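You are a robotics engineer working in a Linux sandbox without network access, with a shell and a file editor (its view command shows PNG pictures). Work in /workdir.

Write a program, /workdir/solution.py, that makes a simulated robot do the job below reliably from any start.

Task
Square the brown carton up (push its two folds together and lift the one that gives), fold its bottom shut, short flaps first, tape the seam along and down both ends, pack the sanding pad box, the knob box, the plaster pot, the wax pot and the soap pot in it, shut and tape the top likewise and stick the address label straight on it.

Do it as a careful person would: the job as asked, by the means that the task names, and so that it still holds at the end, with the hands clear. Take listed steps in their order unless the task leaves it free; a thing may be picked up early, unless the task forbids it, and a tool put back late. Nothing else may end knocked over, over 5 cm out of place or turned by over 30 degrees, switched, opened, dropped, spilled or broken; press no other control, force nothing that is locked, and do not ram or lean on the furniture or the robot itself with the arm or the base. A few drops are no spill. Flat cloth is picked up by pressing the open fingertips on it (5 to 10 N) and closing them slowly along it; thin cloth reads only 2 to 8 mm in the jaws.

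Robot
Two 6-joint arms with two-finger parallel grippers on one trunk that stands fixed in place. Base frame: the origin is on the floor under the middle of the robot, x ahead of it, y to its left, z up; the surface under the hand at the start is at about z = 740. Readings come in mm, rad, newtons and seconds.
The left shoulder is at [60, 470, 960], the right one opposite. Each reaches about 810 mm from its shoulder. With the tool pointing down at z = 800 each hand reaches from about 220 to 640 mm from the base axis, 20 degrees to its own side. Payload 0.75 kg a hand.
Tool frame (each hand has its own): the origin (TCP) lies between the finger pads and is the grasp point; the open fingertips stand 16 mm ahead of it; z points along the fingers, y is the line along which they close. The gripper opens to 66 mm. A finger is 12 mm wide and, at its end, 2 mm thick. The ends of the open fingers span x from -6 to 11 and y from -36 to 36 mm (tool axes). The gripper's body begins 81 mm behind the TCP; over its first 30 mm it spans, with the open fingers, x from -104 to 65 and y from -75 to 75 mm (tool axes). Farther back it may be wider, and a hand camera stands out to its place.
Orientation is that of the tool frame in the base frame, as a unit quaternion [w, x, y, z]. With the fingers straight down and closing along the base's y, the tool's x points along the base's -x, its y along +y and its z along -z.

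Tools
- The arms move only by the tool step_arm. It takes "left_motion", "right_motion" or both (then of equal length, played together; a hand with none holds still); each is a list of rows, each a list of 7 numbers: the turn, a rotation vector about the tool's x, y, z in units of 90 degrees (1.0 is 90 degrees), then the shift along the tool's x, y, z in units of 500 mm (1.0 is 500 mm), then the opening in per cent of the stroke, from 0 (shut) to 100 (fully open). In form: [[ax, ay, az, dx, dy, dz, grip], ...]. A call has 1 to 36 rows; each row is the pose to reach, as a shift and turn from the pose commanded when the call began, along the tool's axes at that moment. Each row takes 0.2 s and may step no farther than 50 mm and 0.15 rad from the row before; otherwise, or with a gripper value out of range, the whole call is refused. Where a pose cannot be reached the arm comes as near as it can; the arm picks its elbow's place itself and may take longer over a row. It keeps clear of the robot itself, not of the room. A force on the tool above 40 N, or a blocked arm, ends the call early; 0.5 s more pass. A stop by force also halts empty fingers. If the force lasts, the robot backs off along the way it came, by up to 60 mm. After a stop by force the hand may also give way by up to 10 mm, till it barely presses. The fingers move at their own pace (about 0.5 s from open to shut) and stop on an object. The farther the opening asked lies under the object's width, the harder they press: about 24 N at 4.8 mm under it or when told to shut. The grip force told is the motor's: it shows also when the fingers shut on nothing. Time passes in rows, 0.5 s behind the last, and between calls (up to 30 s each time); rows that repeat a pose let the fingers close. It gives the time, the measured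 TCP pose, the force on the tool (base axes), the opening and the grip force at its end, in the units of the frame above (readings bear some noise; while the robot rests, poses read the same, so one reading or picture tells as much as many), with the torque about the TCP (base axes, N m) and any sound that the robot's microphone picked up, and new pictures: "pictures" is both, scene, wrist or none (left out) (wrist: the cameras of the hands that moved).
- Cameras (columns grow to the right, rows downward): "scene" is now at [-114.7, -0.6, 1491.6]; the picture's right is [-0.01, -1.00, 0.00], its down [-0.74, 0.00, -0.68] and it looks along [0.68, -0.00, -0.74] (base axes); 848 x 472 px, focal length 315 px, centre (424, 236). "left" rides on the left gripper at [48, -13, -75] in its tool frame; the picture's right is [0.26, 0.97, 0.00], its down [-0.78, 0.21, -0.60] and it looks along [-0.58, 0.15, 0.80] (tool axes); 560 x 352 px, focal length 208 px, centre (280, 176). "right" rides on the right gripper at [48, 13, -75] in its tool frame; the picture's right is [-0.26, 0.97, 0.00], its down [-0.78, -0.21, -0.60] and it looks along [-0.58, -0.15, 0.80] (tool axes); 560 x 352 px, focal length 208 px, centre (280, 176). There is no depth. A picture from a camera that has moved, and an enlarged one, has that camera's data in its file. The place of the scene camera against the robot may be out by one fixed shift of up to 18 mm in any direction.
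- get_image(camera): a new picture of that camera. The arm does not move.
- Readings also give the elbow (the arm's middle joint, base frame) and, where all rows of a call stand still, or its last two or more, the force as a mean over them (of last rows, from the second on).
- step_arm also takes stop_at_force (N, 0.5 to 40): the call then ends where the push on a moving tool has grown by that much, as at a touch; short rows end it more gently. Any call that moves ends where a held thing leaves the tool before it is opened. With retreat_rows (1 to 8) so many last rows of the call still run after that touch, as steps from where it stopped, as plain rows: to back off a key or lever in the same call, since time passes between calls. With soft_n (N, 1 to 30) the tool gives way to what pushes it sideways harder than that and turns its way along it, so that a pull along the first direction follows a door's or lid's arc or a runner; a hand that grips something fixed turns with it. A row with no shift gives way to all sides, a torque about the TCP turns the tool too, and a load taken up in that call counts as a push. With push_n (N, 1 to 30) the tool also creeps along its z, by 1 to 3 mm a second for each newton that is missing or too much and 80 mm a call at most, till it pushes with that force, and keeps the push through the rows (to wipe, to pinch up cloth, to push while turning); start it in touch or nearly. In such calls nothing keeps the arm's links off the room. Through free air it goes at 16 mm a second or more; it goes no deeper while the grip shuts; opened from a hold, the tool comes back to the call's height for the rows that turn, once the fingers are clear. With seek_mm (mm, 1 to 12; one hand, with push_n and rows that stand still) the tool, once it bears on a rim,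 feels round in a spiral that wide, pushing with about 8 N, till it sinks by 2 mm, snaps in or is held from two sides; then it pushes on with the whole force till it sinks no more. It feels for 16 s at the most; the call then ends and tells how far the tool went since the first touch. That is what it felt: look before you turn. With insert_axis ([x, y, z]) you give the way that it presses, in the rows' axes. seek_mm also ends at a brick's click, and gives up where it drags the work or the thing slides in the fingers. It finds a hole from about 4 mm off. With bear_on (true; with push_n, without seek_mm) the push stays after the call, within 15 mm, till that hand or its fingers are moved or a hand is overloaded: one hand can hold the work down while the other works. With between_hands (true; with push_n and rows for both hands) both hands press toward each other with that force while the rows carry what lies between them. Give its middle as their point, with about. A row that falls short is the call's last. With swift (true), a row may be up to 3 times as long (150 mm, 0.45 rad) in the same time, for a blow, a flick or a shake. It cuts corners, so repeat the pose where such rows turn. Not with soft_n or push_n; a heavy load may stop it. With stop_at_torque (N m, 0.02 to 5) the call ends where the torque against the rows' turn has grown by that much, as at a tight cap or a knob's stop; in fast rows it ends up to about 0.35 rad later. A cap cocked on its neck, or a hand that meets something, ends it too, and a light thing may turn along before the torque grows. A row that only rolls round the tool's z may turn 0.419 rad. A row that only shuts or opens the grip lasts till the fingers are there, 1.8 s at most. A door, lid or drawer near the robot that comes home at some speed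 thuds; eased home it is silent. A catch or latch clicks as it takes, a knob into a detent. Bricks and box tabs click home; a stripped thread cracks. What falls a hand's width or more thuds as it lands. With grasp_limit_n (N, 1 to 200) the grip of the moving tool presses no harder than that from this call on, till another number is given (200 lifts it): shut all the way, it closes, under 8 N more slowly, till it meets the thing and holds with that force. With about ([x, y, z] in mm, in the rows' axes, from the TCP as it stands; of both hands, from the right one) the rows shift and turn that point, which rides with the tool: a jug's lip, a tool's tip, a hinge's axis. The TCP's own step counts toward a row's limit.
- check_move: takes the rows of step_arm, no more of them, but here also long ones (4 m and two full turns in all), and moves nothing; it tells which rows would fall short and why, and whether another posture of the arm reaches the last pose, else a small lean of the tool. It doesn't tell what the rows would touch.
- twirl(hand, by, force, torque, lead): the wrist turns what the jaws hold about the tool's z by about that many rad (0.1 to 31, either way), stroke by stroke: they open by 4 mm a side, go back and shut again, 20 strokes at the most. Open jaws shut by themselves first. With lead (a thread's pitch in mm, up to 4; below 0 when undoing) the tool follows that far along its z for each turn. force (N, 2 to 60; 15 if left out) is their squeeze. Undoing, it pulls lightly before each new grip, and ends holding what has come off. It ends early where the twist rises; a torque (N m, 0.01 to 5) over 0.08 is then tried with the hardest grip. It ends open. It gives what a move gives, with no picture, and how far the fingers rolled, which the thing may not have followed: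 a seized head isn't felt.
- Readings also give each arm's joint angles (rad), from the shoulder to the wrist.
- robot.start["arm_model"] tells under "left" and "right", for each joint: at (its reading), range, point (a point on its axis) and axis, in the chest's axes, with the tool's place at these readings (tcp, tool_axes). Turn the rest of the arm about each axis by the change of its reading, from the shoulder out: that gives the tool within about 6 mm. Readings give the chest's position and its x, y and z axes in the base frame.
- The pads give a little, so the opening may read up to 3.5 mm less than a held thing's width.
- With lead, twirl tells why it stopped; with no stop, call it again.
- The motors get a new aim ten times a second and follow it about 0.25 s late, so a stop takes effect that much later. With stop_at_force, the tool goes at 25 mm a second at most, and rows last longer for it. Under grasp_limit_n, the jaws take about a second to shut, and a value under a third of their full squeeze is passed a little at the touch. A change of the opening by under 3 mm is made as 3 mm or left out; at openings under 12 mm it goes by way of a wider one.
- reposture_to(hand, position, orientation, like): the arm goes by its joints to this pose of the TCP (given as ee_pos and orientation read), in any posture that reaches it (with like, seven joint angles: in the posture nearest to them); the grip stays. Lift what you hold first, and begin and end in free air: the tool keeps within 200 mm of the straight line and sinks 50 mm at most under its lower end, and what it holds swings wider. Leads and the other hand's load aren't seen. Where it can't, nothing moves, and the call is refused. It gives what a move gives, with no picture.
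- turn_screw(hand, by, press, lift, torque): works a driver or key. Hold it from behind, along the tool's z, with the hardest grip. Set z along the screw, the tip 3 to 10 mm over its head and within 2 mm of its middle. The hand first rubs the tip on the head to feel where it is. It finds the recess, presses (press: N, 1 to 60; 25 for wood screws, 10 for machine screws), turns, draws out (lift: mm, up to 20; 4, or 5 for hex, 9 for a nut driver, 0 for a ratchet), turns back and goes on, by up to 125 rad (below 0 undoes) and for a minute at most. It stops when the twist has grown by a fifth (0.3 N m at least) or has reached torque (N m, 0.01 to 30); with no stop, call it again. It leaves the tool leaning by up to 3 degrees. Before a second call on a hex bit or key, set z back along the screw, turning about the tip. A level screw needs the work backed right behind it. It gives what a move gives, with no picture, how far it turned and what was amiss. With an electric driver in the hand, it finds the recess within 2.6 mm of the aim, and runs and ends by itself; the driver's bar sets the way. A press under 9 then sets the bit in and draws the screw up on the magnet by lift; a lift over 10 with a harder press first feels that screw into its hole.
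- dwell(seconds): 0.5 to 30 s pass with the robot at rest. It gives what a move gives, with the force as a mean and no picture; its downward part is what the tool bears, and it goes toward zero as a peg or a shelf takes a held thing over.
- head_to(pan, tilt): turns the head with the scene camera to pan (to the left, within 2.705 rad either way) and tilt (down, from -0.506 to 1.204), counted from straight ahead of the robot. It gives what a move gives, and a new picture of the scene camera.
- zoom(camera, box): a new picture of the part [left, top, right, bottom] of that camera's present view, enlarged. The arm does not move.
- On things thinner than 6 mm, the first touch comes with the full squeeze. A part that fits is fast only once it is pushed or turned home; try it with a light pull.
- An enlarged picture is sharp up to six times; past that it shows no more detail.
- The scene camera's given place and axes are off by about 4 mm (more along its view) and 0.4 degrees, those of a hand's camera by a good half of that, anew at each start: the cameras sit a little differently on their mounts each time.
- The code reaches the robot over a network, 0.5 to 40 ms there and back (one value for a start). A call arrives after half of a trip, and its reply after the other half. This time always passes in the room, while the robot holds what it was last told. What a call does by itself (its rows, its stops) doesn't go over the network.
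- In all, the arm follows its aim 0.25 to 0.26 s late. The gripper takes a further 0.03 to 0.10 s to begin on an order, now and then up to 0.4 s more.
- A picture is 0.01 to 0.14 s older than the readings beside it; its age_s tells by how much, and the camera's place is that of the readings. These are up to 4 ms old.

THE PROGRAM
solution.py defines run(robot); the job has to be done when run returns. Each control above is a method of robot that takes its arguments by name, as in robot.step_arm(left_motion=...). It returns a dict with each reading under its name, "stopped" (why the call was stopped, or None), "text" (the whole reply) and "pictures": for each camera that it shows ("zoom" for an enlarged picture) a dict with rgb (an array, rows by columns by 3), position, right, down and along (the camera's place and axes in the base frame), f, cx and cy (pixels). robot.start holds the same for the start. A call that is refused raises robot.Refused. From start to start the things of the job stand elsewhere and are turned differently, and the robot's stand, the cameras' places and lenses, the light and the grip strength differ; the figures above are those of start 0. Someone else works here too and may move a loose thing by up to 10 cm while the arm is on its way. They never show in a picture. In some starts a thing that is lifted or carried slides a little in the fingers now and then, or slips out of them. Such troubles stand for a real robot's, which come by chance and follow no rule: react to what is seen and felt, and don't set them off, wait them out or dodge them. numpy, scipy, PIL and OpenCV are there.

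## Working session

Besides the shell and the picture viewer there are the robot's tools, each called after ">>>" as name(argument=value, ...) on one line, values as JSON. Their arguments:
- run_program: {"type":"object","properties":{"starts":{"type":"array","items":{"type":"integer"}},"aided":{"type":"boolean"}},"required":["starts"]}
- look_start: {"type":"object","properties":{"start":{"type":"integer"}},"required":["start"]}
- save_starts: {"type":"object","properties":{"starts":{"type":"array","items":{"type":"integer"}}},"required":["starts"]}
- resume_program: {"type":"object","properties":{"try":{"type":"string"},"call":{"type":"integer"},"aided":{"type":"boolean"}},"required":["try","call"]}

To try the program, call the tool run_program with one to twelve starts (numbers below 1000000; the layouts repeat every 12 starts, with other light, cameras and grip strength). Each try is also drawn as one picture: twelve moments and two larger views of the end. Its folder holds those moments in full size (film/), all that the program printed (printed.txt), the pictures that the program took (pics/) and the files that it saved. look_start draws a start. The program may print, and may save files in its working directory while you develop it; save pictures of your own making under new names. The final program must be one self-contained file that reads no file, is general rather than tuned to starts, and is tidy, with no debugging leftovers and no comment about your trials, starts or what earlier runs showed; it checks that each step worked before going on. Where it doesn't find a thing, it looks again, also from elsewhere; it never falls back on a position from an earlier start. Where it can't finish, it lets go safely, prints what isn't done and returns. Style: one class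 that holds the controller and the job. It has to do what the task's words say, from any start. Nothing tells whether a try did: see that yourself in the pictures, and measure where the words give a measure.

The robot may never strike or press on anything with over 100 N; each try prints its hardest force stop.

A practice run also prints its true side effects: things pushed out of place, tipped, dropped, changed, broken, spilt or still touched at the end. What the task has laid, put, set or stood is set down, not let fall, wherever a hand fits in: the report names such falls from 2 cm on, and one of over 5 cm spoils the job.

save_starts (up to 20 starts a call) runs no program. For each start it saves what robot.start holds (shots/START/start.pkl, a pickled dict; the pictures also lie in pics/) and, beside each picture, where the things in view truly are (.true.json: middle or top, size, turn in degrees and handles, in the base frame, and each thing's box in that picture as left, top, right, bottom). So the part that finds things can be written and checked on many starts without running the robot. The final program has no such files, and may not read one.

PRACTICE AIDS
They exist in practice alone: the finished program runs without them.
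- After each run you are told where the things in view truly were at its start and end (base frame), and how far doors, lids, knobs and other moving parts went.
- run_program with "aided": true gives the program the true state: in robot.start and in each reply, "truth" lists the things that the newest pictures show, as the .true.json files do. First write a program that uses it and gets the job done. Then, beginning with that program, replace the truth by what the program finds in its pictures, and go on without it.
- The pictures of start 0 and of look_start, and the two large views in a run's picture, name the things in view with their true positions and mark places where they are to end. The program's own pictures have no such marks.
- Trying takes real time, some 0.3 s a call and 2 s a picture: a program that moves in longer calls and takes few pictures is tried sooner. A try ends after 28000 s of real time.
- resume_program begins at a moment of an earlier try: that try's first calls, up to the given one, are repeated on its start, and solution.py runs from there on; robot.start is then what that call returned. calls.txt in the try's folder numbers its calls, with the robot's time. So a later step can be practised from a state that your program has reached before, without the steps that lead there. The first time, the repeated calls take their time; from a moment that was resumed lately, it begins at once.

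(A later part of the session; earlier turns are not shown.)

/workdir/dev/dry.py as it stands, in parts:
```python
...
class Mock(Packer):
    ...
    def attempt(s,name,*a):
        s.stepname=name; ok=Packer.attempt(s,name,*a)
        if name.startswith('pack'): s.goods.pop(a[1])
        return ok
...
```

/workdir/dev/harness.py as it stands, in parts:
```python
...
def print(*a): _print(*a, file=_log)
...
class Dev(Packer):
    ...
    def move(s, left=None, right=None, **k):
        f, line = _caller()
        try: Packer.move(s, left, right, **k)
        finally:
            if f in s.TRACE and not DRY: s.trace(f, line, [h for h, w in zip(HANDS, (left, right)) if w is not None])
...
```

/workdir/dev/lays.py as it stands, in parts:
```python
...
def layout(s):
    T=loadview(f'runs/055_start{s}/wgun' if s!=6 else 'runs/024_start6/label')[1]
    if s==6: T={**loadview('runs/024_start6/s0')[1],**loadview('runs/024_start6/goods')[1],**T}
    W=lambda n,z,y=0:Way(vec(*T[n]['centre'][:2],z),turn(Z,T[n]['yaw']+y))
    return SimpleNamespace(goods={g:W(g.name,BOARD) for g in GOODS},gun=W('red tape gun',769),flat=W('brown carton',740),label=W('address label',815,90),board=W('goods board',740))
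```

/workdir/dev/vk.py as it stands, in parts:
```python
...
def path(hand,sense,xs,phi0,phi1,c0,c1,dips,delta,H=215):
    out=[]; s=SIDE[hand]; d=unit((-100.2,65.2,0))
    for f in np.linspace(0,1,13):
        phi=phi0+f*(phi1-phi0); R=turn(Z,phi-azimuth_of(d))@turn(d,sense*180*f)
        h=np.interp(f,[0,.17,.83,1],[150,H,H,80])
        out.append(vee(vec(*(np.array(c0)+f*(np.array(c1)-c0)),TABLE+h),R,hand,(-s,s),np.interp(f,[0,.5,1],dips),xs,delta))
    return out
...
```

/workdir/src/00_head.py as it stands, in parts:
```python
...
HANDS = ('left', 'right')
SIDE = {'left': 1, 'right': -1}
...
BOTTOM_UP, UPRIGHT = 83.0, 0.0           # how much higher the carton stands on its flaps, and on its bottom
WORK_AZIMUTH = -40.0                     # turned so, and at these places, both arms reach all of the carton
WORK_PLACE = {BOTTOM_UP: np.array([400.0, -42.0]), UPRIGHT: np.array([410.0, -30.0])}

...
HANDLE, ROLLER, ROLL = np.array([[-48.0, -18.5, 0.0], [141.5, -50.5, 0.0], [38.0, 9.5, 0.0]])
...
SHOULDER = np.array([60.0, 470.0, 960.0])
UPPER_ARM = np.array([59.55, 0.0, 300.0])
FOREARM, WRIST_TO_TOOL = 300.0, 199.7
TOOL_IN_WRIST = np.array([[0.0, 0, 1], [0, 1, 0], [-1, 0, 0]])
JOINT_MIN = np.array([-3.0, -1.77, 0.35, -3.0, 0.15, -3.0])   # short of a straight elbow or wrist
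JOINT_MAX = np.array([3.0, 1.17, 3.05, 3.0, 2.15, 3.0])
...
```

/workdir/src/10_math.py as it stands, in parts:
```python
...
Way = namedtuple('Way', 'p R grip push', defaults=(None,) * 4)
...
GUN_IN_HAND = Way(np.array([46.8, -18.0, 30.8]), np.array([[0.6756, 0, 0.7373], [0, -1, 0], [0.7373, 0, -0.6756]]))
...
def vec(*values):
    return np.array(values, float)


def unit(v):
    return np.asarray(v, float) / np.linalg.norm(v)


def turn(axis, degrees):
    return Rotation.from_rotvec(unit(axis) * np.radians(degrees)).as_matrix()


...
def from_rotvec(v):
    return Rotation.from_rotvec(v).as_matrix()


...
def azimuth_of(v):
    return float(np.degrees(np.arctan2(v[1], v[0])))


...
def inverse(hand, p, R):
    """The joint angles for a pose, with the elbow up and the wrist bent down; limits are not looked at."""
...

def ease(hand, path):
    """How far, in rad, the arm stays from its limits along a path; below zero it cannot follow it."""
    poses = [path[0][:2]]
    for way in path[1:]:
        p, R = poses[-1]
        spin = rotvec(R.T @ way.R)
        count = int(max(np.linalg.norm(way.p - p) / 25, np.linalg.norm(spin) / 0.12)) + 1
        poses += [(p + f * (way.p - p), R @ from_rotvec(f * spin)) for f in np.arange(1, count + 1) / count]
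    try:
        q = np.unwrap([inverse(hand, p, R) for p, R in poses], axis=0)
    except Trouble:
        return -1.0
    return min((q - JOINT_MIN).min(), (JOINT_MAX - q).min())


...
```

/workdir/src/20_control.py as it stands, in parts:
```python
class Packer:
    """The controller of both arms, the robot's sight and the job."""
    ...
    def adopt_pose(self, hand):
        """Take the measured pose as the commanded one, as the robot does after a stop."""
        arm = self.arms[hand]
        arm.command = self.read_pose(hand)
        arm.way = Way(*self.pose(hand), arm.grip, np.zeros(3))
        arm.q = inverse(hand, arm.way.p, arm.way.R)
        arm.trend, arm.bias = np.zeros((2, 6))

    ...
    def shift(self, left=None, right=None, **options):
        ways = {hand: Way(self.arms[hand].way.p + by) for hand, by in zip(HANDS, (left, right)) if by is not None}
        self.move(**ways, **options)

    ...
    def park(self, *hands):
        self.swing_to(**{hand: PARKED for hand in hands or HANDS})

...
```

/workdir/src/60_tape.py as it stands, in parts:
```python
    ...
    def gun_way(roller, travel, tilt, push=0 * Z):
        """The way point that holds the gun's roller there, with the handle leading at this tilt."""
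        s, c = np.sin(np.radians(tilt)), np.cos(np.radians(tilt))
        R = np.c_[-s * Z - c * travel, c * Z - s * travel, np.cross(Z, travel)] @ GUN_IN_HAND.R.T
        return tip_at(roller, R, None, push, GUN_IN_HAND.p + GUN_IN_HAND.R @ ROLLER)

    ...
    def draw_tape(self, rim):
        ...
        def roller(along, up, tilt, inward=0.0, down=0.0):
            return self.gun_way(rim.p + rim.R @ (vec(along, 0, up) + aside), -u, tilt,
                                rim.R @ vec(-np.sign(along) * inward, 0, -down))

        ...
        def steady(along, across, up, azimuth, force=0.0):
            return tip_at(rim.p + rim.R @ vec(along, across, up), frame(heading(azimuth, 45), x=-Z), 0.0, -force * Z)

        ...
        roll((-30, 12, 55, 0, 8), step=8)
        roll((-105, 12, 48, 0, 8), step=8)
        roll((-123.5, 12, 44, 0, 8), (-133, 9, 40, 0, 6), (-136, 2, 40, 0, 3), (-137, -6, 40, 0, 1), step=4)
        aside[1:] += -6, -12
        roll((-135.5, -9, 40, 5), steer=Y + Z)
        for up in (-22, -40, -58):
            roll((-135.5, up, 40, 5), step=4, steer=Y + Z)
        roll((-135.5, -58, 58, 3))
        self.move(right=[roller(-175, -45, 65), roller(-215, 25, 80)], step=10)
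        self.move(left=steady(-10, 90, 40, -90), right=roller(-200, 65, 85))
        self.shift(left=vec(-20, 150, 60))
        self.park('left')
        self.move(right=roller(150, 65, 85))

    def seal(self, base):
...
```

```bash
cd /workdir; cat dev/harness.py dev/dry.py dev/mk.sh dev/e1.py dev/off.py dev/lays.py dev/mont.py
```

```text
# ======================= dev harness =======================
import json, pickle, time, os, sys, glob
from PIL import Image
np.set_printoptions(precision=1, suppress=True, linewidth=200)
_log = open('log.txt', 'w', buffering=1)
_print = print; DRY = False; OBST = {}
def print(*a): _print(*a, file=_log)
class _P(pickle.Pickler):
    def persistent_id(s, o): return (type(o).__name__, tuple(o)) if isinstance(o, tuple) and hasattr(o, '_fields') else None
class _U(pickle.Unpickler):
    def persistent_load(s, i): return globals()[i[0]](*i[1])
def _f(v): return '(' + ','.join(f'{x:.0f}' for x in v) + ')'
def _caller():
    f = sys._getframe(2); skip = ('call', 'move', 'shift', 'touch', 'roll', 'fit', 'found', '<lambda>', '<genexpr>', '<listcomp>', '<dictcomp>', 'find')
    while f.f_code.co_name in skip: f = f.f_back
    return f.f_code.co_name, f.f_lineno - f.f_code.co_firstlineno
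class Dev(Packer):
    TRACE = ('slide_flat', 'open_flat', 'stand_up', 'carry_round', 'turn_over', 'fold_flaps', 'take_gun', 'draw_tape', 'put_gun_back', 'pack', 'take_label', 'stick_label')
    def __init__(s, robot, load=None, stop=99):
        s.n = 0; s.truth = {}; s.t0 = time.time(); s.done = 0
        Packer.__init__(s, robot); s.note(robot.start)
        if load: s.__dict__.update(_U(open('/workdir/runs/' + load + '.pkl', 'rb')).load())
        s.stop = stop; s.count = 0
    def note(s, o):
        for t in o.get('truth') or []: s.truth[t['name']] = t
    def call(s, control, **k):
        o = Packer.call(s, control, **k); s.n += 1; s.note(o)
        if o.get('stopped'): print(f'   [{s.n}] STOPPED', o['stopped'][:200])
        if control in ('step_arm', 'dwell'):
            for l in o['text'].split('\n'):
                if l.strip() and not l.lower().startswith(('t:', 'stop', 'left_', 'right_', 'chest', 'head', 'left joints', 'right joints')): print(f'   [{s.n}] !!', l[:200])
        return o
    def save(s, name):
        with open(name + '.pkl', 'wb') as f: _P(f).dump({k: v for k, v in s.__dict__.items() if k not in ('robot', 'reading', 't0', 'dbg')})
        print('== saved', name, 'at call', s.n, 't', s.reading['t'], 'wall', round(time.time() - s.t0))
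    def attempt(s, name, *a):
        s.count += 1
        if s.count <= s.done or s.count > s.stop: return True
        print('== step', s.count, name); ok = Packer.attempt(s, name, *a)
        if ok: s.done = s.count; s.save(f'c{s.count}')
        else: print('== FAILED', name); s.trace('fail', 0, HANDS)
        return ok
    def keep(s, view, name):
        Image.fromarray(view.rgb).save(name + '.png'); pickle.dump((tuple(view._replace(rgb=None)), s.truth), open(name + '.view', 'wb')); return view
    def search(s, name, centre, size, find, hand=None):
        def traced(view):
            s.keep(view, f'{s.n:03}_see'); s.scores = []; r = find(view)
            o = r if isinstance(r, dict) else {0: r if isinstance(r, Way) or r is None else r[0]}
            print(f'[{s.n}] see {name}', ' '.join('None' if w is None else f'{_f(w.p[:2])}{azimuth_of(w.R[:, 0]):.1f}' for w in o.values()), f'{max(s.scores):.2f}', r[1] if type(r) is tuple else '', '| true', s.true_of(name)); return r
        return Packer.search(s, name, centre, size, traced, hand)
    def fit(s, *a, **k):
        r = Packer.fit(s, *a, **k); s.__dict__.setdefault('scores', []).append(r[1]); f = _caller()[0]
        if f in ('fit_good', 'find_gun', 'find_label') and a[3] in (5, 14): s.keep(a[0], f'{s.n:03}_chk{len(s.scores) % 2}'); print(f'      check {(r[0].p - a[2].p)[:2]} {r[1]:.2f}')
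        return r
    def true_of(s, name):
        t = s.truth
        if name in ('carton', 'opened carton'):
            for a, b in (('brown carton left wall', 'brown carton right wall'), ('brown carton', 'brown carton back wall')):
                if a in t and b in t: return _f((vec(*t[a]['centre']) + t[b]['centre'])[:2] / 2) + str(t['brown carton']['yaw'])
        k = {'flat carton': 'brown carton', 'tape gun': 'red tape gun', 'label': 'address label'}.get(name, name)
        return _f(t[k]['centre'][:2]) + str(t[k]['yaw']) if k in t else '?'
    def move(s, left=None, right=None, **k):
        f, line = _caller()
        try: Packer.move(s, left, right, **k)
        finally:
            if f in s.TRACE and not DRY: s.trace(f, line, [h for h, w in zip(HANDS, (left, right)) if w is not None])
    def trace(s, f, line, hands):
        t = f'[{s.n}] {f}:{line}'
        for h in hands:
            p, R = s.pose(h); a = s.arms[h]; c = p + R @ a.contact if a.contact.any() else s.point(h)
            if s.carton is not None and f in ('fold_flaps', 'draw_tape', 'pack', 'stick_label'): c = (c - s.carton.p) @ s.carton.R
            t += f' | {h[0]}{_f(c)} e{_f(p - a.way.p)}{np.degrees(np.linalg.norm(rotvec(R @ a.way.R.T))):.0f}d F{_f(s.reading[h + "_ft_force"])} w{s.width(h):.0f}'
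        if not hasattr(s, 'overview'): return print(t)
        s.truth = {k: v for k, v in s.truth.items() if 'carton' not in k}
        centre, size = ((430, 0, 850), (330, 520, 250))
        if f in ('take_gun', 'put_gun_back', 'take_label'): centre, size = (420, -320, 850), (330, 420, 250)
        if f == 'pack': centre, size = (450, 180, 850), (330, 700, 250)
        v = s.look_at(vec(*centre), size); Image.fromarray(v.rgb).save(f'{s.n:03}_{f[:5]}{line}.jpg', quality=88); T = s.truth
        c = T.get('brown carton')
        if c and f not in ('take_gun', 'put_gun_back', 'take_label', 'pack'):
            t += f" || {_f(c['centre'])}{c['yaw']:.0f}/{c['tilt']} " + ' '.join(''.join(w[0] for w in k.split()[2:4]) + str(round(v['now'])) for k, v in sorted(T.items()) if 'now' in v and (abs(v['now']) > 1.5) and not (k.endswith('wall') and 'left' not in k))
        if f in ('take_gun', 'put_gun_back', 'draw_tape') and 'red tape gun' in T and 'right' in hands:
            g = T['red tape gun']; p, R = s.pose('right'); t += f" gun{_f((vec(*g['centre']) - p) @ R)}{_f((vec(*g['handles'][0]) - p) @ R)}"
        if f == 'pack' and c and s.carton is not None:
            t += ' || ' + ' '.join(f"{g.name[:3]}{_f((vec(*k['centre']) - g.size[2] / 2 * Z - s.carton.p) @ s.carton.R)}{k['tilt']}" for g in GOODS if (k := T.get(g.name)) and k['centre'][1] < 230)
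        if 'label' in f and (k := T.get('address label')): t += f" lab{_f(k['centre'])}{k['yaw']:.0f}/{k['tilt']}"
        print(t)
"""kinematic dry run of the job on the layouts: python dev/dry.py [starts]"""
import os, sys, builtins, traceback
sys.path.insert(0,'/workdir/dev'); import lays
src=''.join(open(f).read() for f in sorted(lays.glob.glob('/workdir/src/[0-8]*.py'))); G={'__name__':'sol'}
exec(compile(src,'solution.py','exec'),G); globals().update({k:v for k,v in G.items() if not k.startswith('__')}); G['DEAD_BAND']=0*DEAD_BAND; G['STIFFNESS']=STIFFNESS*1e3
def hull(h,q,grip):
    p,R=forward(h,q); g=grip*.33; S=[]
    for s in (-1,1):
        for z,r in ((14,3),(0,7),(-20,12),(-45,20)): S.append((vec(2,s*(g+r),z),r))
        for y in (20,55): S.append((vec(0,s*y,-88),21))
    S+=[(vec(55,-13*SIDE[h],-78),13),(vec(35,-8*SIDE[h],-95),10),(vec(-82,0,-110),32),(vec(-40,0,-125),22),(vec(0,0,-130),28),(vec(0,0,-165),32),(vec(0,0,-200),36)]
    held=GUN_IN_HAND
    if h=='right' and F.b.arms[h].weight:
        S+=[(held.p+held.R@vec(38+28*np.cos(a),9.5+28*np.sin(a),0),27) for a in np.arange(6)*1.047]+[(held.p+held.R@vec(141.5,-50.5,c),12) for c in (-16,0,16)]+[(held.p+held.R@vec(a,b,0),14) for a,b in ((-140,-18.5),(-110,-18.5),(100,-25))]
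    C=[p+R@c for c,r in S]; r=[r for c,r in S]
    W=p-R[:,2]*199.7; E=SHOULDER*vec(1,SIDE[h],1)+about(2,-SIDE[h]*q[0])@about(1,q[1])@UPPER_ARM
    for f in (.15,.3,.45,.6,.8,1): C.append(W+f*(E-W)); r.append(32)
    return np.array(C),np.array(r,float)
class Fake:
    Refused=ZeroDivisionError
    def __init__(s): s.q={h:PARKED.copy() for h in HANDS}; s.g={h:100. for h in HANDS}; s.t=0; s.n=0; s.start=s.reply(); s.flags={}
    def reply(s,stopped=None):
        o=dict(t=round(s.t,1),stopped=stopped,text='')
        for h in HANDS:
            p,R=forward(h,s.q[h]); x,y,z,w=Rotation.from_matrix(R).as_quat()
            o.update({h+'_ee_pos':p,h+'_orientation':[w,x,y,z],h+'_joint angles':np.insert(s.q[h],2,0),h+'_grip_width':s.g[h]*.66,h+'_ft_force':[0,0,0]})
        return o
    def dwell(s,seconds): s.t+=seconds; return s.reply()
    def step_arm(s,**k):
        s.n+=1; rows={h:k[h+'_motion'] for h in HANDS if h+'_motion' in k}; P0={h:forward(h,s.q[h]) for h in rows}
        st=[f for f in traceback.extract_stack() if f.filename=='solution.py']; swinging=any(f.name=='swing_to' for f in st)
        fr=[f for f in st if f.name not in ('call','move','shift','touch','swing_to','enter','park','settle','roll')][-1]; where=f'{s.b.stepname[-6:]} {fr.name}:{fr.lineno}'
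        def flag(key,v): s.flags[where,key]=min(s.flags.get((where,key),1e9),v)
        N=len(next(iter(rows.values()))); prev=dict(P0)
        if 'stop_at_force' in k: N=4
        for i in range(N):
            for h in rows:
                r=np.array(rows[h][i]); p,R=P0[h][0]+P0[h][1]@r[3:6]*500,P0[h][1]@from_rotvec(r[:3]*np.pi/2)
                if np.linalg.norm(p-prev[h][0])>50 or np.linalg.norm(rotvec(R.T@prev[h][1]))>.15: flag(h+' ROWSTEP',-np.linalg.norm(p-prev[h][0]))
                prev[h]=p,R; q=inverse(h,p,R)
                if abs(q-s.q[h]).max()>.4: flag(h+' jump',-abs(q-s.q[h]).max())
                s.q[h]=q; s.g[h]=r[6]; m=np.minimum(q-JOINT_MIN,JOINT_MAX-q)
                if m.min()<.06: flag(h+f' limit{m.argmin()+1}',m.min())
            H={h:hull(h,s.q[h],s.g[h]) for h in HANDS}
            d=(np.linalg.norm(H['left'][0][:,None]-H['right'][0][None],axis=2)-H['left'][1][:,None]-H['right'][1][None]).min()
            if d<15: flag('HANDS',d)
            for h in rows:
                C,r=H[h]; d=(np.linalg.norm(np.maximum(C[:,[0,2]]-(190,833),0),axis=1)-r).min()
                if d<22: flag(h+' deck',d)
                d=(C[:,2]-r)[C[:,0]>240].min(initial=999)-740
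                if d<-3: flag(h+' table',d)
                for name,(w,size) in s.b.obstacles().items():
                    if not swinging and (name=='carton' or (name,fr.name) in (('gun','take_gun'),('gun','put_gun_back'),('handle','take_gun'),('handle','put_gun_back'),('feeder','take_label')) or name[:4]==s.b.stepname[9:13]): continue
                    L=(C-vec(*w.p[:2],TABLE+size[2]/2))@w.R; e=np.maximum(abs(L)-vec(*size)/2,0)
                    if name=='gun' or 'pot' in name: e=np.c_[np.maximum(np.hypot(L[:,0],L[:,1])-size[0]/2,0),e[:,2]]
                    d=(np.linalg.norm(e,axis=1)-r).min()
                    if d<(18 if swinging else 6): flag(h+' '+name+' swing'*swinging,d)
        s.t+=N*.2+.5
        return s.reply('touch' if 'stop_at_force' in k else None)
class Mock(Packer):
    def setup(s,L):
        s.L=L; s.goods={g:L.goods[h] for g,h in zip(GOODS,lays.GOODS)}; s.flat=L.flat; s.size=None; s.w=0
    def attempt(s,name,*a):
        s.stepname=name; ok=Packer.attempt(s,name,*a)
        if name.startswith('pack'): s.goods.pop(a[1])
        return ok
    def obstacles(s):
        o={g.name:(w,(*g.size[:2],g.size[2]+9)) for g,w in s.goods.items()}; L=s.L
        o['feeder']=(Way(L.label.p+25*L.label.R[:,0],L.label.R),(118,120,75)); o['leaflet']=(Way(vec(760,-20,0),np.eye(3)),(170,480,260))
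        if s.gun is None: o['gun']=(Way(L.gun.p+L.gun.R@ROLL,L.gun.R),(106,106,58)); o['handle']=(Way(L.gun.p+L.gun.R@vec(-88,-18.5,0),L.gun.R),(130,22,43))
        if s.size and s.carton: o['carton']=(s.carton,s.size)
        return o
    def calibrate(s): pass
    def settle(s,*a,**k): pass
    def look_at(s,*a): pass
    look_from=look_at
    def see_flat(s): return s.flat
    def slide_flat(s,flat,goal): Packer.slide_flat(s,flat,goal); s.flat=goal; print('   goal',goal.p[:2],round(azimuth_of(goal.R[:,0])),end=' ')
    def see_sleeve(s): s.size=(247,270,177); return 86
    def carry_round(s,base): s.size=(247,177,base+189); Packer.carry_round(s,base)
    def see_carton(s,height,*a): s.size=(247,177,height); return s.carton
    def see_goods(s,goods): return {g:s.goods[g] for g in goods}
    def see_gun(s): s.w=22; return s.L.gun
    def find_gun(s,v,g,r): return g
    def see_label(s,guess,reach): return s.L.label if reach>100 else guess
    def find_label(s,v,g,r): return g
    def fit_good(s,v,good,g,*a): return g,1
    def plan_packing(s,*a): r=Packer.plan_packing(s,*a); s.w=r[0]; return r
    def width(s,h): return s.w
    def __getattr__(s,n):
        if n.startswith('check_'): return lambda *a,**k: None
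        raise AttributeError(n)
for n in dir(Packer):
    if n.startswith('check_'): setattr(Mock,n,lambda *a,**k:True)
ALL={}
for st in (list(map(int,sys.argv[1:])) or range(12)):
    F=Fake(); F.b=Mock(F); F.b.setup(lays.layout(st)); print(st,end=' '); F.b.work(); print('t',round(F.t),'calls',F.n)
    for k,v in F.flags.items(): ALL.setdefault(k,[]).append(f'{st}:{v:.2f}' if 'limit' in k[1] or 'jump' in k[1] else f'{st}:{v:.0f}')
for k,v in ALL.items(): print(*k,' '.join(v) if len(v)<7 else f'{len(v)}x {min(v,key=lambda x:float(x.split(":")[1]))}')
#!/bin/bash
# mk.sh [exp files] -> dev build; no args -> final build
cd /workdir
if [ $# -eq 0 ]; then cat src/[0-9]*.py > solution.py; else cat src/[0-8]*.py dev/harness.py "$@" > solution.py; fi
python -m py_compile solution.py
def run(robot):
    Dev(robot,stop=3).work()
# offline use: from off import *
import glob, os, sys, pickle, json
os.chdir('/workdir')
exec(''.join(open(f).read() for f in sorted(glob.glob('src/[0-8]*.py'))))
from PIL import Image
np.set_printoptions(precision=1, suppress=True, linewidth=200)
P = Packer.__new__(Packer)
def loadview(f):
    v, truth = pickle.load(open(f + '.view', 'rb')); return View(np.array(Image.open(f + '.png').convert('RGB')), *v[1:]), truth
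def draw(view, lines, im=None, col=(0, 255, 0)):
    im = view.rgb.copy() if im is None else im
    for a, b in project(view, lines): cv2.line(im, tuple(((a - .5) * 16).astype(int)), tuple(((b - .5) * 16).astype(int)), col, 1, cv2.LINE_AA, 4)
    return im
def fmt(q): return (np.degrees(q)).round().astype(int).tolist()
def follow(h, path):
    span=max(np.linalg.norm(w.p-w.R[:,2]*199.7-SHOULDER*vec(1,SIDE[h],1)) for w in path)
    try: return f'ease {ease(h,path):.2f} span {span:.0f} '+' '.join(str(fmt(inverse(h,w.p,w.R))).replace(' ','') for w in (path if len(path)<4 else [path[0],path[len(path)//2],path[-1]]))
    except Trouble: return f'UNREACH span {span:.0f}'
import sys,time; sys.path.insert(0,'/workdir/dev'); from off import *
def layout(s):
    T=loadview(f'runs/055_start{s}/wgun' if s!=6 else 'runs/024_start6/label')[1]
    if s==6: T={**loadview('runs/024_start6/s0')[1],**loadview('runs/024_start6/goods')[1],**T}
    W=lambda n,z,y=0:Way(vec(*T[n]['centre'][:2],z),turn(Z,T[n]['yaw']+y))
    return SimpleNamespace(goods={g:W(g.name,BOARD) for g in GOODS},gun=W('red tape gun',769),flat=W('brown carton',740),label=W('address label',815,90),board=W('goods board',740))
import sys
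from PIL import Image, ImageDraw
# mont.py out cols width files...
out,cols,w=sys.argv[1],int(sys.argv[2]),int(sys.argv[3]); ims=[Image.open(f).convert('RGB') for f in sys.argv[4:]]
ims=[i.resize((w,int(i.height*w/i.width)),Image.LANCZOS) for i in ims]; h=max(i.height for i in ims)
W=Image.new('RGB',(w*cols,h*((len(ims)+cols-1)//cols)))
for k,i in enumerate(ims):
    ImageDraw.Draw(i).text((3,3),sys.argv[4+k].split('/')[-1],fill=(0,255,255)); W.paste(i,((k%cols)*w,(k//cols)*h))
W.save(out)
```

```bash
cd /workdir; python - <<'E'
import re
p='src/60_tape.py'; s=open(p).read()
s=s.replace("""        self.move(right=[roller(-175, -45, 65), roller(-215, 25, 80)], step=10)
        self.move(left=steady(-10, 90, 40, -90), right=roller(-200, 65, 85))
        self.shift(left=vec(-20, 150, 60))
        self.park('left')
        self.move(right=roller(150, 65, 85))
""","""        self.move(right=[roller(-175, -45, 65), roller(-205, 10, 74)], step=10)
        self.move(left=steady(-10, 90, 40, -90), right=roller(-190, 50, 78))
        self.shift(left=vec(-20, 150, 60))
        self.park('left')
        self.move(right=roller(150, 60, 85))
""")
open(p,'w').write(s)
E
time python dev/dry.py 6
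```

```text
6    goal [436.  92.] -90 Trying to shut and tape the bottom: the right arm cannot reach [ 226.  122. 1101.].
Not done: shut and tape the bottom, turn the carton over, pack the sanding pad box, pack the knob box, pack the plaster pot, pack the wax pot, pack the soap pot, shut and tape the top, stick the label on
t 192 calls 74
tom up stand_up:827 left deck 6:20
tom up stand_up:827 right deck 6:20
tom up stand_up:829 left deck 6:13
tom up stand_up:829 right deck 6:13
tom up stand_up:830 left deck 6:18
tom up stand_up:830 right deck 6:18
tom up stand_up:831 left deck 6:22
tom up stand_up:831 right deck 6:22
bottom take_gun:965 right feeder 6:3
bottom draw_tape:1030 HANDS 6:13
bottom draw_tape:1030 left jump 6:-0.53
real	0m1.516s
user	0m1.616s
sys	0m0.068s
```

```bash
cd /workdir; cat > /tmp/d.py <<'E'
import sys; sys.argv=['x','6']
s=open('/workdir/dev/dry.py').read().replace("def attempt(s,name,*a):\n        s.stepname=name; ok=Packer.attempt(s,name,*a)","def attempt(s,name,*a):\n        s.stepname=name; a[0](*a[1:]); ok=True")
exec(s)
E
python /tmp/d.py 2>&1 | grep -v '^ *\^' | tail -22; cat src/[0-8]*.py | sed -n '1025,1045p'; grep -n "roller\|roll(" tmp/src_old/60* | head -40
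```

```text
  File "<string>", line 97, in <module>
  File "solution.py", line 1206, in work
    if not self.attempt(*step):
           ~~~~~~~~~~~~^^^^^^^
  File "<string>", line 64, in attempt
  File "solution.py", line 1054, in seal
    self.draw_tape(Way(carton.p + (base + WALL + 2) * Z, carton.R))
    ~~~~~~~~~~~~~~^^^^^^^^^^^^^^^^^^^^^^^^^^^^^^^^^^^^^^^^^^^^^^^^^
  File "solution.py", line 1036, in draw_tape
    roll((-123.5, 12, 44, 0, 8), (-133, 9, 40, 0, 6), (-136, 2, 40, 0, 3), (-137, -6, 40, 0, 1), step=4)
    ~~~~^^^^^^^^^^^^^^^^^^^^^^^^^^^^^^^^^^^^^^^^^^^^^^^^^^^^^^^^^^^^^^^^^^^^^^^^^^^^^^^^^^^^^^^^^^^^^^^^
  File "solution.py", line 1014, in roll
    self.move(right=[roller(*stage) for stage in stages], step=step)
    ~~~~~~~~~^^^^^^^^^^^^^^^^^^^^^^^^^^^^^^^^^^^^^^^^^^^^^^^^^^^^^^^
  File "solution.py", line 332, in move
    p, R = self.command_for(hand, way)
           ~~~~~~~~~~~~~~~~^^^^^^^^^^^
  File "solution.py", line 293, in command_for
    q = inverse(hand, way.p, way.R)
  File "solution.py", line 146, in inverse
    raise Trouble(f'the {hand} arm cannot reach {np.round(p)}')
sol.Trouble: the right arm cannot reach [ 226.  122. 1101.]
        roll((135.5, -58, 85), (135.5, -58, 85, 4), step=4)
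        roll((135.5, -8, 85, 4))
        roll((135.5, 0, 85, 3.5), (132, 8.5, 84, 2.5, 4), (123.5, 12, 80, 0, 6), step=4)
        roll((114, 12, 55, 0, 8), (90, 12, 55, 0, 8), step=4)
        roll((54, 12, 55, 0, 8))
        self.move(left=[self.fork(rim, 'left', (42, 85, 18), 0, 56, 42, 0),
                        self.fork(rim, 'left', (20, 100, 40), 0, 0, 42, 0),
                        steady(-60, 90, 40, -80), steady(-10, 66, 25, -90)], step=15)
        self.move(left=steady(-10, 62, 0, -90, 10), step=6)
        roll((-30, 12, 55, 0, 8), step=8)
        roll((-105, 12, 48, 0, 8), step=8)
        roll((-123.5, 12, 44, 0, 8), (-133, 9, 40, 0, 6), (-136, 2, 40, 0, 3), (-137, -6, 40, 0, 1), step=4)
        aside[1:] += -6, -12
        roll((-135.5, -9, 40, 5), steer=Y + Z)
        for up in (-22, -40, -58):
            roll((-135.5, up, 40, 5), step=4, steer=Y + Z)
        roll((-135.5, -58, 58, 3))
        self.move(right=[roller(-175, -45, 65), roller(-205, 10, 74)], step=10)
        self.move(left=steady(-10, 90, 40, -90), right=roller(-190, 50, 78))
        self.shift(left=vec(-20, 150, 60))
        self.park('left')
23:    def gun_way(self, roller, travel, tilt, push=0 * Z):
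24:        """The way point that holds the gun's roller there, with the handle leading at this tilt."""
27:        return tip_at(roller, R, None, push, self.held.p + self.held.R @ ROLLER)
51:        def roller(along, up, tilt, inward=0.0, down=0.0):
55:        def roll(*stages, step=5):
56:            self.move(right=[roller(*stage) for stage in stages], step=step)
64:        self.move(right=[roller(175, -20, 85), roller(150, -58, 85)], step=15)
66:        roll((135.5, -58, 85), (135.5, -58, 85, 4), step=4)
67:        roll((135.5, -8, 85, 4))
68:        roll((135.5, 0, 85, 3.5), (132, 8.5, 84, 2.5, 4), (123.5, 12, 80, 0, 6), step=4)
69:        roll((114, 12, 55, 0, 8), (90, 12, 55, 0, 8), step=4)
70:        roll((54, 12, 55, 0, 8))
74:        roll((-30, 12, 55, 0, 8), step=8)
75:        roll((-105, 12, 48, 0, 8), step=8)
77:        roll((-123.5, 12, 44, 0, 8), (-133, 9, 40, 0, 6), (-136, 2, 40, 0, 3), step=4)
79:        roll((-135.5, 0, 40, 5, 1))
81:        roll((-135.5, -25, 40, 5), step=4)
82:        roll((-135.5, -55, 40, 5), step=4)
84:        roll((-135.5, -55, 58, 3))
85:        self.move(right=[roller(-175, -50, 65), roller(-215, 10, 80)], step=10)
86:        self.move(left=steady(-10, 90, 40, -90), right=roller(-200, 50, 85))
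```

```bash
cd /workdir; cat > /tmp/r.py <<'E'
import sys; sys.path.insert(0,'/workdir/dev'); from off import *
def span(h,w): return np.linalg.norm(w.p-w.R[:,2]*199.7-SHOULDER*vec(1,SIDE[h],1))
for base in (83,0):
  for c,az in (((400,-42),-40),((391.5,-50.8),-34.8),((400,-60),-35),((400,-60),-40),((410,-30),-40),((400,-70),-30)):
    rim=Way(vec(*c,740+base+105.5),turn(Z,az)); u=rim.R[:,0]
    r=lambda a,up,t:P.gun_way(rim.p+rim.R@vec(a,0,up),-u,t)
    print(base,c,az,'far top',[round(span('right',r(-135,5,t))) for t in (30,35,40,45,50,55,60)],'far low',[round(span('right',r(-135,-58,t))) for t in (30,40,50,60)], 'near', round(ease('right',[r(150,-58,85),r(135,12,85),r(114,12,55)]),2), fmt(inverse('right',*r(135,-58,85)[:2])))
E
python /tmp/r.py
```

```text
83 (400, -42) -40 far top [629, 624, 618, 612, 605, 598, 591] far low [615, 599, 581, 563] near 0.65 [34, 17, 76, 10, 45, -22]
83 (391.5, -50.8) -34.8 far top [589, 584, 580, 575, 570, 564, 559] far low [573, 559, 544, 529] near 0.69 [33, 17, 75, 16, 47, -31]
83 (400, -60) -35 far top [580, 576, 572, 567, 563, 558, 553] far low [565, 551, 537, 523] near 0.67 [31, 18, 75, 17, 48, -33]
83 (400, -60) -40 far top [612, 607, 601, 595, 589, 582, 575] far low [597, 581, 564, 546] near 0.65 [32, 15, 79, 12, 45, -25]
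83 (410, -30) -40 far top [640, 635, 629, 623, 616, 609, 602] far low [626, 610, 593, 575] near 0.62 [34, 20, 72, 9, 47, -21]
83 (400, -70) -30 far top [538, 535, 533, 530, 527, 525, 522] far low [521, 510, 500, 490] near 0.6 [30, 20, 71, 22, 51, -40]
0 (400, -42) -40 far top [612, 603, 594, 584, 575, 565, 555] far low [606, 583, 559, 535] near 0.41 [34, 20, 88, 14, 31, -27]
0 (391.5, -50.8) -34.8 far top [570, 562, 554, 546, 537, 529, 521] far low [563, 542, 520, 500] near 0.44 [33, 20, 87, 21, 33, -38]
0 (400, -60) -35 far top [561, 553, 545, 538, 530, 522, 514] far low [554, 533, 513, 493] near 0.43 [31, 21, 87, 23, 34, -40]
0 (400, -60) -40 far top [594, 585, 576, 567, 558, 548, 539] far low [588, 565, 541, 518] near 0.4 [32, 18, 91, 17, 31, -32]
0 (410, -30) -40 far top [623, 614, 605, 596, 586, 577, 567] far low [617, 594, 571, 548] near 0.43 [34, 22, 84, 13, 32, -26]
0 (400, -70) -30 far top [517, 511, 504, 498, 492, 487, 481] far low [510, 491, 474, 458] near 0.37 [30, 22, 83, 28, 38, -49]
```

```bash
cd /workdir; cat > /tmp/r.py <<'E'
import sys; sys.path.insert(0,'/workdir/dev'); from off import *
def span(h,w): return np.linalg.norm(w.p-w.R[:,2]*199.7-SHOULDER*vec(1,SIDE[h],1))
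class Rec(Packer):
    def __init__(s): s.W=[]; s.arms={h:SimpleNamespace(contact=np.zeros(3),way=Way(vec(400,0,1000),np.eye(3))) for h in HANDS}
    def move(s,left=None,right=None,**k):
        for h,p in zip(HANDS,(left,right)):
            if p is not None: s.W+=[(h,w) for w in ([p] if isinstance(p,Way) else p)]
    def enter(s,left=None,right=None,**k): s.move(left,right)
    def settle(s,*a,**k): pass
    park=shift=settle
    def point(s,h,c): w=s.W[-1][1]; return w.p+w.R@(GUN_IN_HAND.p+GUN_IN_HAND.R@ROLLER)
def rep(f,rim):
    r=Rec(); getattr(r,f)(rim); o=[]
    for h in HANDS:
        W=[w for g,w in r.W if g==h]; sp=[span(h,w) for w in W]; 
        try: q=np.array([inverse(h,w.p,w.R) for w in W]); m=np.minimum(q-JOINT_MIN,JOINT_MAX-q); m[:,2]=9; e=f'{m.min():.2f}q{m.min(0).argmin()+1}'
        except Trouble: e='  --  '
        o.append(f'{h[0]}{max(sp):.0f}#{np.argmax(sp)} {e}')
    return ' '.join(o)
for base in (83,0):
  for c in ((400,-42),(385,-42),(385,-55),(400,-55),(415,-30)):
    for az in (-40,-35,-30):
      rim=Way(vec(*c,740+base+104),turn(Z,az))
      print(base,c,az,'fold',rep('fold_flaps',rim),'| tape',rep('draw_tape',rim))
E
python /tmp/r.py
```

```text
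83 (400, -42) -40 fold l461#16 0.26q5 r593#19 0.13q5 | tape l510#5 0.28q5 r618#16   --  
83 (400, -42) -35 fold l470#0 0.35q5 r617#19   --   | tape l502#5 0.38q5 r594#27 0.41q2
83 (400, -42) -30 fold l494#0 0.43q5 r639#19   --   | tape l495#5 0.49q5 r607#27   --  
83 (385, -42) -40 fold l453#16 0.28q5 r580#19 0.18q5 | tape l498#5 0.30q5 r619#16   --  
83 (385, -42) -35 fold l469#0 0.36q5 r603#19 0.03q5 | tape l491#5 0.41q5 r589#16 0.40q2
83 (385, -42) -30 fold l493#0 0.44q5 r626#19   --   | tape l483#5 0.51q5 r597#27 0.56q2
83 (385, -55) -40 fold l463#16 0.30q5 r575#19 0.17q5 | tape l506#5 0.32q5 r606#16   --  
83 (385, -55) -35 fold l481#0 0.38q5 r598#19 0.03q5 | tape l498#5 0.42q5 r579#27 0.48q2
83 (385, -55) -30 fold l505#0 0.46q5 r621#19   --   | tape l491#5 0.50q5 r591#27 0.61q2
83 (400, -55) -40 fold l470#16 0.28q5 r589#19 0.12q5 | tape l517#5 0.30q5 r606#16 0.20q2
83 (400, -55) -35 fold l482#0 0.37q5 r612#19   --   | tape l510#5 0.40q5 r589#27 0.48q2
83 (400, -55) -30 fold l505#0 0.45q5 r634#19   --   | tape l502#5 0.51q5 r602#27 0.52q2
83 (415, -30) -40 fold l461#16 0.22q5 r611#19   --   | tape l515#5 0.25q5 r629#16   --  
83 (415, -30) -35 fold l461#0 0.32q5 r634#19   --   | tape l507#5 0.35q5 r609#27   --  
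83 (415, -30) -30 fold l484#0 0.40q5 r657#19   --   | tape l500#5 0.45q5 r622#27   --  
0 (400, -42) -40 fold l427#21 0.08q5 r578#19 0.20q2 | tape l490#5 0.18q5 r593#17 0.19q2
0 (400, -42) -35 fold l438#5 0.17q5 r602#19 0.01q2 | tape l482#5 0.29q5 r562#17 0.35q2
0 (400, -42) -30 fold l462#0 0.27q5 r625#19   --   | tape l475#3 0.39q5 r563#0 0.43q5
0 (385, -42) -40 fold l421#21 0.09q5 r565#19 0.28q2 | tape l478#5 0.21q5 r594#17 0.19q2
0 (385, -42) -35 fold l436#0 0.19q5 r588#19 0.14q2 | tape l470#5 0.31q5 r564#17 0.34q2
0 (385, -42) -30 fold l461#0 0.29q5 r612#19   --   | tape l464#3 0.36q5 r551#0 0.44q5
0 (385, -55) -40 fold l432#21 0.12q5 r560#19 0.30q2 | tape l486#5 0.22q5 r582#17 0.26q2
0 (385, -55) -35 fold l448#0 0.21q5 r584#19 0.17q2 | tape l478#5 0.32q5 r551#17 0.39q2
0 (385, -55) -30 fold l474#0 0.31q5 r607#19   --   | tape l472#3 0.35q5 r546#0 0.42q5
0 (400, -55) -40 fold l438#21 0.10q5 r574#19 0.23q2 | tape l497#5 0.20q5 r581#17 0.26q2
0 (400, -55) -35 fold l450#5 0.19q5 r598#19 0.07q2 | tape l490#5 0.30q5 r550#17 0.40q2
0 (400, -55) -30 fold l474#0 0.29q5 r620#19   --   | tape l484#3 0.38q5 r558#0 0.41q5
0 (415, -30) -40 fold l424#16 0.05q5 r597#19 0.08q2 | tape l495#5 0.14q5 r605#17 0.08q2
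0 (415, -30) -35 fold l430#21 0.14q5 r621#19   --   | tape l487#5 0.25q5 r573#17 0.30q2
0 (415, -30) -30 fold l451#0 0.24q5 r644#19   --   | tape l480#3 0.35q5 r580#0 0.43q2
```

```bash
cd /workdir; python - <<'E'
p='src/10_math.py'; s=open(p).read()
s=s.replace('''def ease(hand, path):''','''def lean_into_reach(hand, way, point):
    """The way point, leant a little about this point of the tool where the arm would be stretched out."""
    pivot = way.p + way.R @ point
    wrist, shoulder = way.p - way.R[:, 2] * WRIST_TO_TOOL - pivot, SHOULDER * vec(1, SIDE[hand], 1) - pivot
    a, b = np.linalg.norm(wrist), np.linalg.norm(shoulder)
    now, most = np.arccos(np.clip(vec(wrist @ shoulder, (a * a + b * b - SPAN ** 2) / 2) / (a * b), -1, 1))
    if now <= most:
        return way
    R = from_rotvec(unit(np.cross(wrist, shoulder)) * min(now - most, 0.2)) @ way.R
    return way._replace(p=pivot - R @ point, R=R)


def ease(hand, path):''')
open(p,'w').write(s)
p='src/00_head.py'; s=open(p).read()
s=s.replace("FOREARM, WRIST_TO_TOOL = 300.0, 199.7\n","FOREARM, WRIST_TO_TOOL = 300.0, 199.7\nSPAN = 597.0                                          # the most that is asked from the shoulder to the wrist\n")
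s=s.replace("WORK_AZIMUTH = -40.0 ","WORK_AZIMUTH = -39.0 ").replace("BOTTOM_UP: np.array([400.0, -42.0]), UPRIGHT: np.array([410.0, -30.0])","BOTTOM_UP: np.array([398.0, -44.0]), UPRIGHT: np.array([405.0, -34.0])")
open(p,'w').write(s)
p='src/20_control.py'; s=open(p).read()
s=s.replace("""        arm = self.arms[hand]
        q = inverse(hand, way.p, way.R)
        arm.trend""","""        arm = self.arms[hand]
        way = lean_into_reach(hand, way, arm.contact)
        q = inverse(hand, way.p, way.R)
        arm.trend""")
open(p,'w').write(s)
E
time python dev/dry.py
```

```text
0    goal [420.  96.] -87 t 659 calls 244
1    goal [436. 116.] -93 t 652 calls 244
2    goal [436.  96.] -96 t 653 calls 244
3    goal [436. 116.] -90 t 650 calls 244
4    goal [428.  64.] -93 t 647 calls 244
5    goal [428. 104.] -90 t 652 calls 244
6    goal [436.  92.] -90 t 650 calls 244
7    goal [420.  68.] -93 t 658 calls 244
8    goal [436. 128.] -90 t 656 calls 244
9    goal [420.  52.] -96 t 665 calls 244
10    goal [436.  96.] -96 t 657 calls 244
11    goal [428.  76.] -96 t 649 calls 244
ton up open_flat:804 left plaster pot 0:5
ton up open_flat:806 left plaster pot 0:5
ton up open_flat:808 left plaster pot 0:-2 1:3 8:4
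tom up stand_up:841 left deck 12x 0:20
tom up stand_up:841 right deck 12x 0:20
tom up stand_up:843 left deck 12x 0:1
tom up stand_up:843 right deck 12x 9:-13
tom up stand_up:844 left deck 12x 0:1
tom up stand_up:844 right deck 12x 9:-12
tom up stand_up:845 left deck 9x 0:6
tom up stand_up:845 right deck 12x 9:-10
bottom draw_tape:1044 HANDS 12x 0:13
bottom draw_tape:1044 left jump 12x 0:-0.54
ad box pack:1118 left soap pot 9x 1:-1
he top draw_tape:1036 right leaflet swing 0:14 5:18 6:12
he top draw_tape:1044 HANDS 12x 0:13
he top draw_tape:1044 left limit5 12x 0:-0.08
he top draw_tape:1044 left jump 12x 0:-2.43
bel on stick_label:1176 right deck 12x 0:9
bel on stick_label:1178 right deck 12x 0:-0
bel on stick_label:1184 right deck 12x 0:12
bel on stick_label:1185 right deck 12x 0:-3
bel on stick_label:1186 right deck 12x 0:8
ad box pack:1118 left plaster pot 4:-2 5:-2 9:-6
bel on take_label:1148 right deck 5:-14 9:-14 10:-14 11:16
bel on take_label:1152 right deck 5:-24 9:-24 10:-23 11:18
bel on take_label:1154 right deck 5:-24 9:-24 10:-23
bel on take_label:1155 right deck 5:-21 8:15 9:-21 10:-21 11:4
bottom take_gun:979 right feeder 6:3
bottom put_gun_back:1014 right feeder 6:3
he top take_gun:979 right feeder 6:3
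he top put_gun_back:1014 right feeder 6:3
n over turn_over:900 left soap pot 7:6
ad box pack:1118 left limit5 7:0.03 10:0.05
ad box pack:1120 left limit5 7:0.03 10:0.06
ad box pack:1123 left jump 7:-0.67 10:-0.64
ad box pack:1123 left limit5 7:0.03 10:0.04
ton up open_flat:808 left soap pot 9:1
ton up open_flat:809 left soap pot 9:-5
bottom take_gun:990 right limit6 9:0.04
bottom put_gun_back:1005 right limit6 9:0.04
bottom put_gun_back:1006 right limit6 9:0.04
bottom put_gun_back:1008 right limit6 9:0.04
bottom put_gun_back:1010 right limit6 9:0.04
ob box pack:1112 left limit6 9:0.04
ob box pack:1113 left limit6 9:0.02
ob box pack:1118 left limit6 9:0.01
ob box pack:1120 left limit6 9:0.01
ob box pack:1123 left limit6 9:0.02
he top take_gun:990 right limit6 9:0.04
he top put_gun_back:1005 right limit6 9:0.04
he top put_gun_back:1006 right limit6 9:0.04
he top put_gun_back:1008 right limit6 9:0.04
he top put_gun_back:1010 right limit6 9:0.04
ton up open_flat:809 left plaster pot 10:4
real	0m34.868s
user	0m34.976s
sys	0m0.052s
```

```bash
cd /workdir; cat src/[0-8]*.py > /tmp/all.py; for l in 804 806 808 809 841 843 844 845 900 1044 1118 1123 1148 1152 1176 1178 1185; do sed -n "${l}p" /tmp/all.py | cut -c1-150 | sed "s/^ */$l /"; done; python - <<'E'
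import sys; sys.path.insert(0,'/workdir/dev'); from lays import *
for s in range(12):
    L=layout(s); print(s,'label',L.label.p[:2],round(azimuth_of(L.label.R[:,0])),'gun',L.gun.p[:2],round(azimuth_of(L.gun.R[:,0])),' '.join(f'{g.name[:3]}{w.p[:2].round()}'+('' if g.round else f'{azimuth_of(w.R[:,0]):.0f}') for g,w in L.goods.items()))
E
```

```text
804 self.move(**opened(35, 4), ramp=True)
806 self.move(**opened(*stage), step=8)
808 self.move(Way(self.arms['left'].way.p - 25 * u + 8 * Z), opened(110, 0)['right']._replace(push=-4 * Z), step=6)
809 self.shift(left=-30 * u + 120 * Z)
841 self.move(**approach[1])
843 self.move(**self.per_hand(approach[2:]), step=15)
844 self.move(**rolling[0])
845 self.move(**self.per_hand(rolling[1:-1]), step=20, swing=5)
900 self.move(**self.per_hand(approach[:2]))
1044 self.move(left=[self.fork(rim, 'left', (42, 85, 18), 0, 56, 42, 0),
1118 self.move(left=grasp, step=15)
1123 self.move(left=[high] + self.carry(high, inside[0]))
1148 self.move(right=path[1])
1152 self.move(right=path[2], step=10)
1176 self.move(right=hold(40, dip=4, tilt=10))
1178 self.move(right=[hold(18, dip=6, tilt=6), hold(8)], step=4)
1185 self.move(right=hold(13, 20.0, 45), step=5)
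0 label [ 449. -447.] 5 gun [ 448. -282.] 5 san[494. 369.]124 kno[591. 381.]124 pla[442. 284.] wax[544. 453.] soa[394. 357.]
1 label [ 457. -440.] -5 gun [ 436. -273.] -5 san[564. 388.]111 kno[662. 378.]111 pla[495. 316.] wax[632. 458.] soa[464. 398.]
2 label [ 473. -455.] 8 gun [ 421. -292.] 3 san[608. 378.]176 kno[659. 462.]176 pla[644. 285.] wax[573. 468.] soa[557. 291.]
3 label [ 471. -442.] -2 gun [ 445. -288.] -1 san[501. 392.]-116 kno[441. 470.]-116 pla[600. 391.] wax[403. 393.] soa[562. 313.]
4 label [ 494. -502.] -4 gun [ 430. -326.] 0 san[489. 376.]-14 kno[425. 301.]-14 pla[469. 473.] wax[508. 280.] soa[554. 452.]
5 label [ 358. -443.] -3 gun [ 453. -270.] -4 san[463. 427.]1 kno[420. 338.]1 pla[419. 516.] wax[506. 340.] soa[506. 518.]
6 label [ 439. -445.] 0 gun [ 454. -300.] 0 san[567. 392.]114 kno[665. 388.]114 pla[502. 317.] wax[630. 466.] soa[467. 396.]
7 label [ 448. -448.] 6 gun [ 422. -298.] 0 san[400. 382.]-179 kno[442. 471.]-179 pla[443. 293.] wax[356. 470.] soa[356. 292.]
8 label [ 406. -450.] 7 gun [ 433. -289.] 5 san[569. 364.]84 kno[652. 312.]84 pla[475. 332.] wax[661. 397.] soa[484. 418.]
9 label [ 330. -505.] 0 gun [ 405. -332.] 8 san[431. 379.]-166 kno[453. 474.]-166 pla[493. 301.] wax[370. 454.] soa[409. 281.]
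10 label [ 370. -449.] -9 gun [ 423. -278.] -2 san[390. 419.]-172 kno[422. 512.]-172 pla[444. 335.] wax[337. 500.] soa[358. 323.]
11 label [ 414. -449.] -3 gun [ 417. -298.] 1 san[461. 391.]32 kno[470. 293.]32 pla[378. 446.] wax[543. 338.] soa[452. 491.]
```

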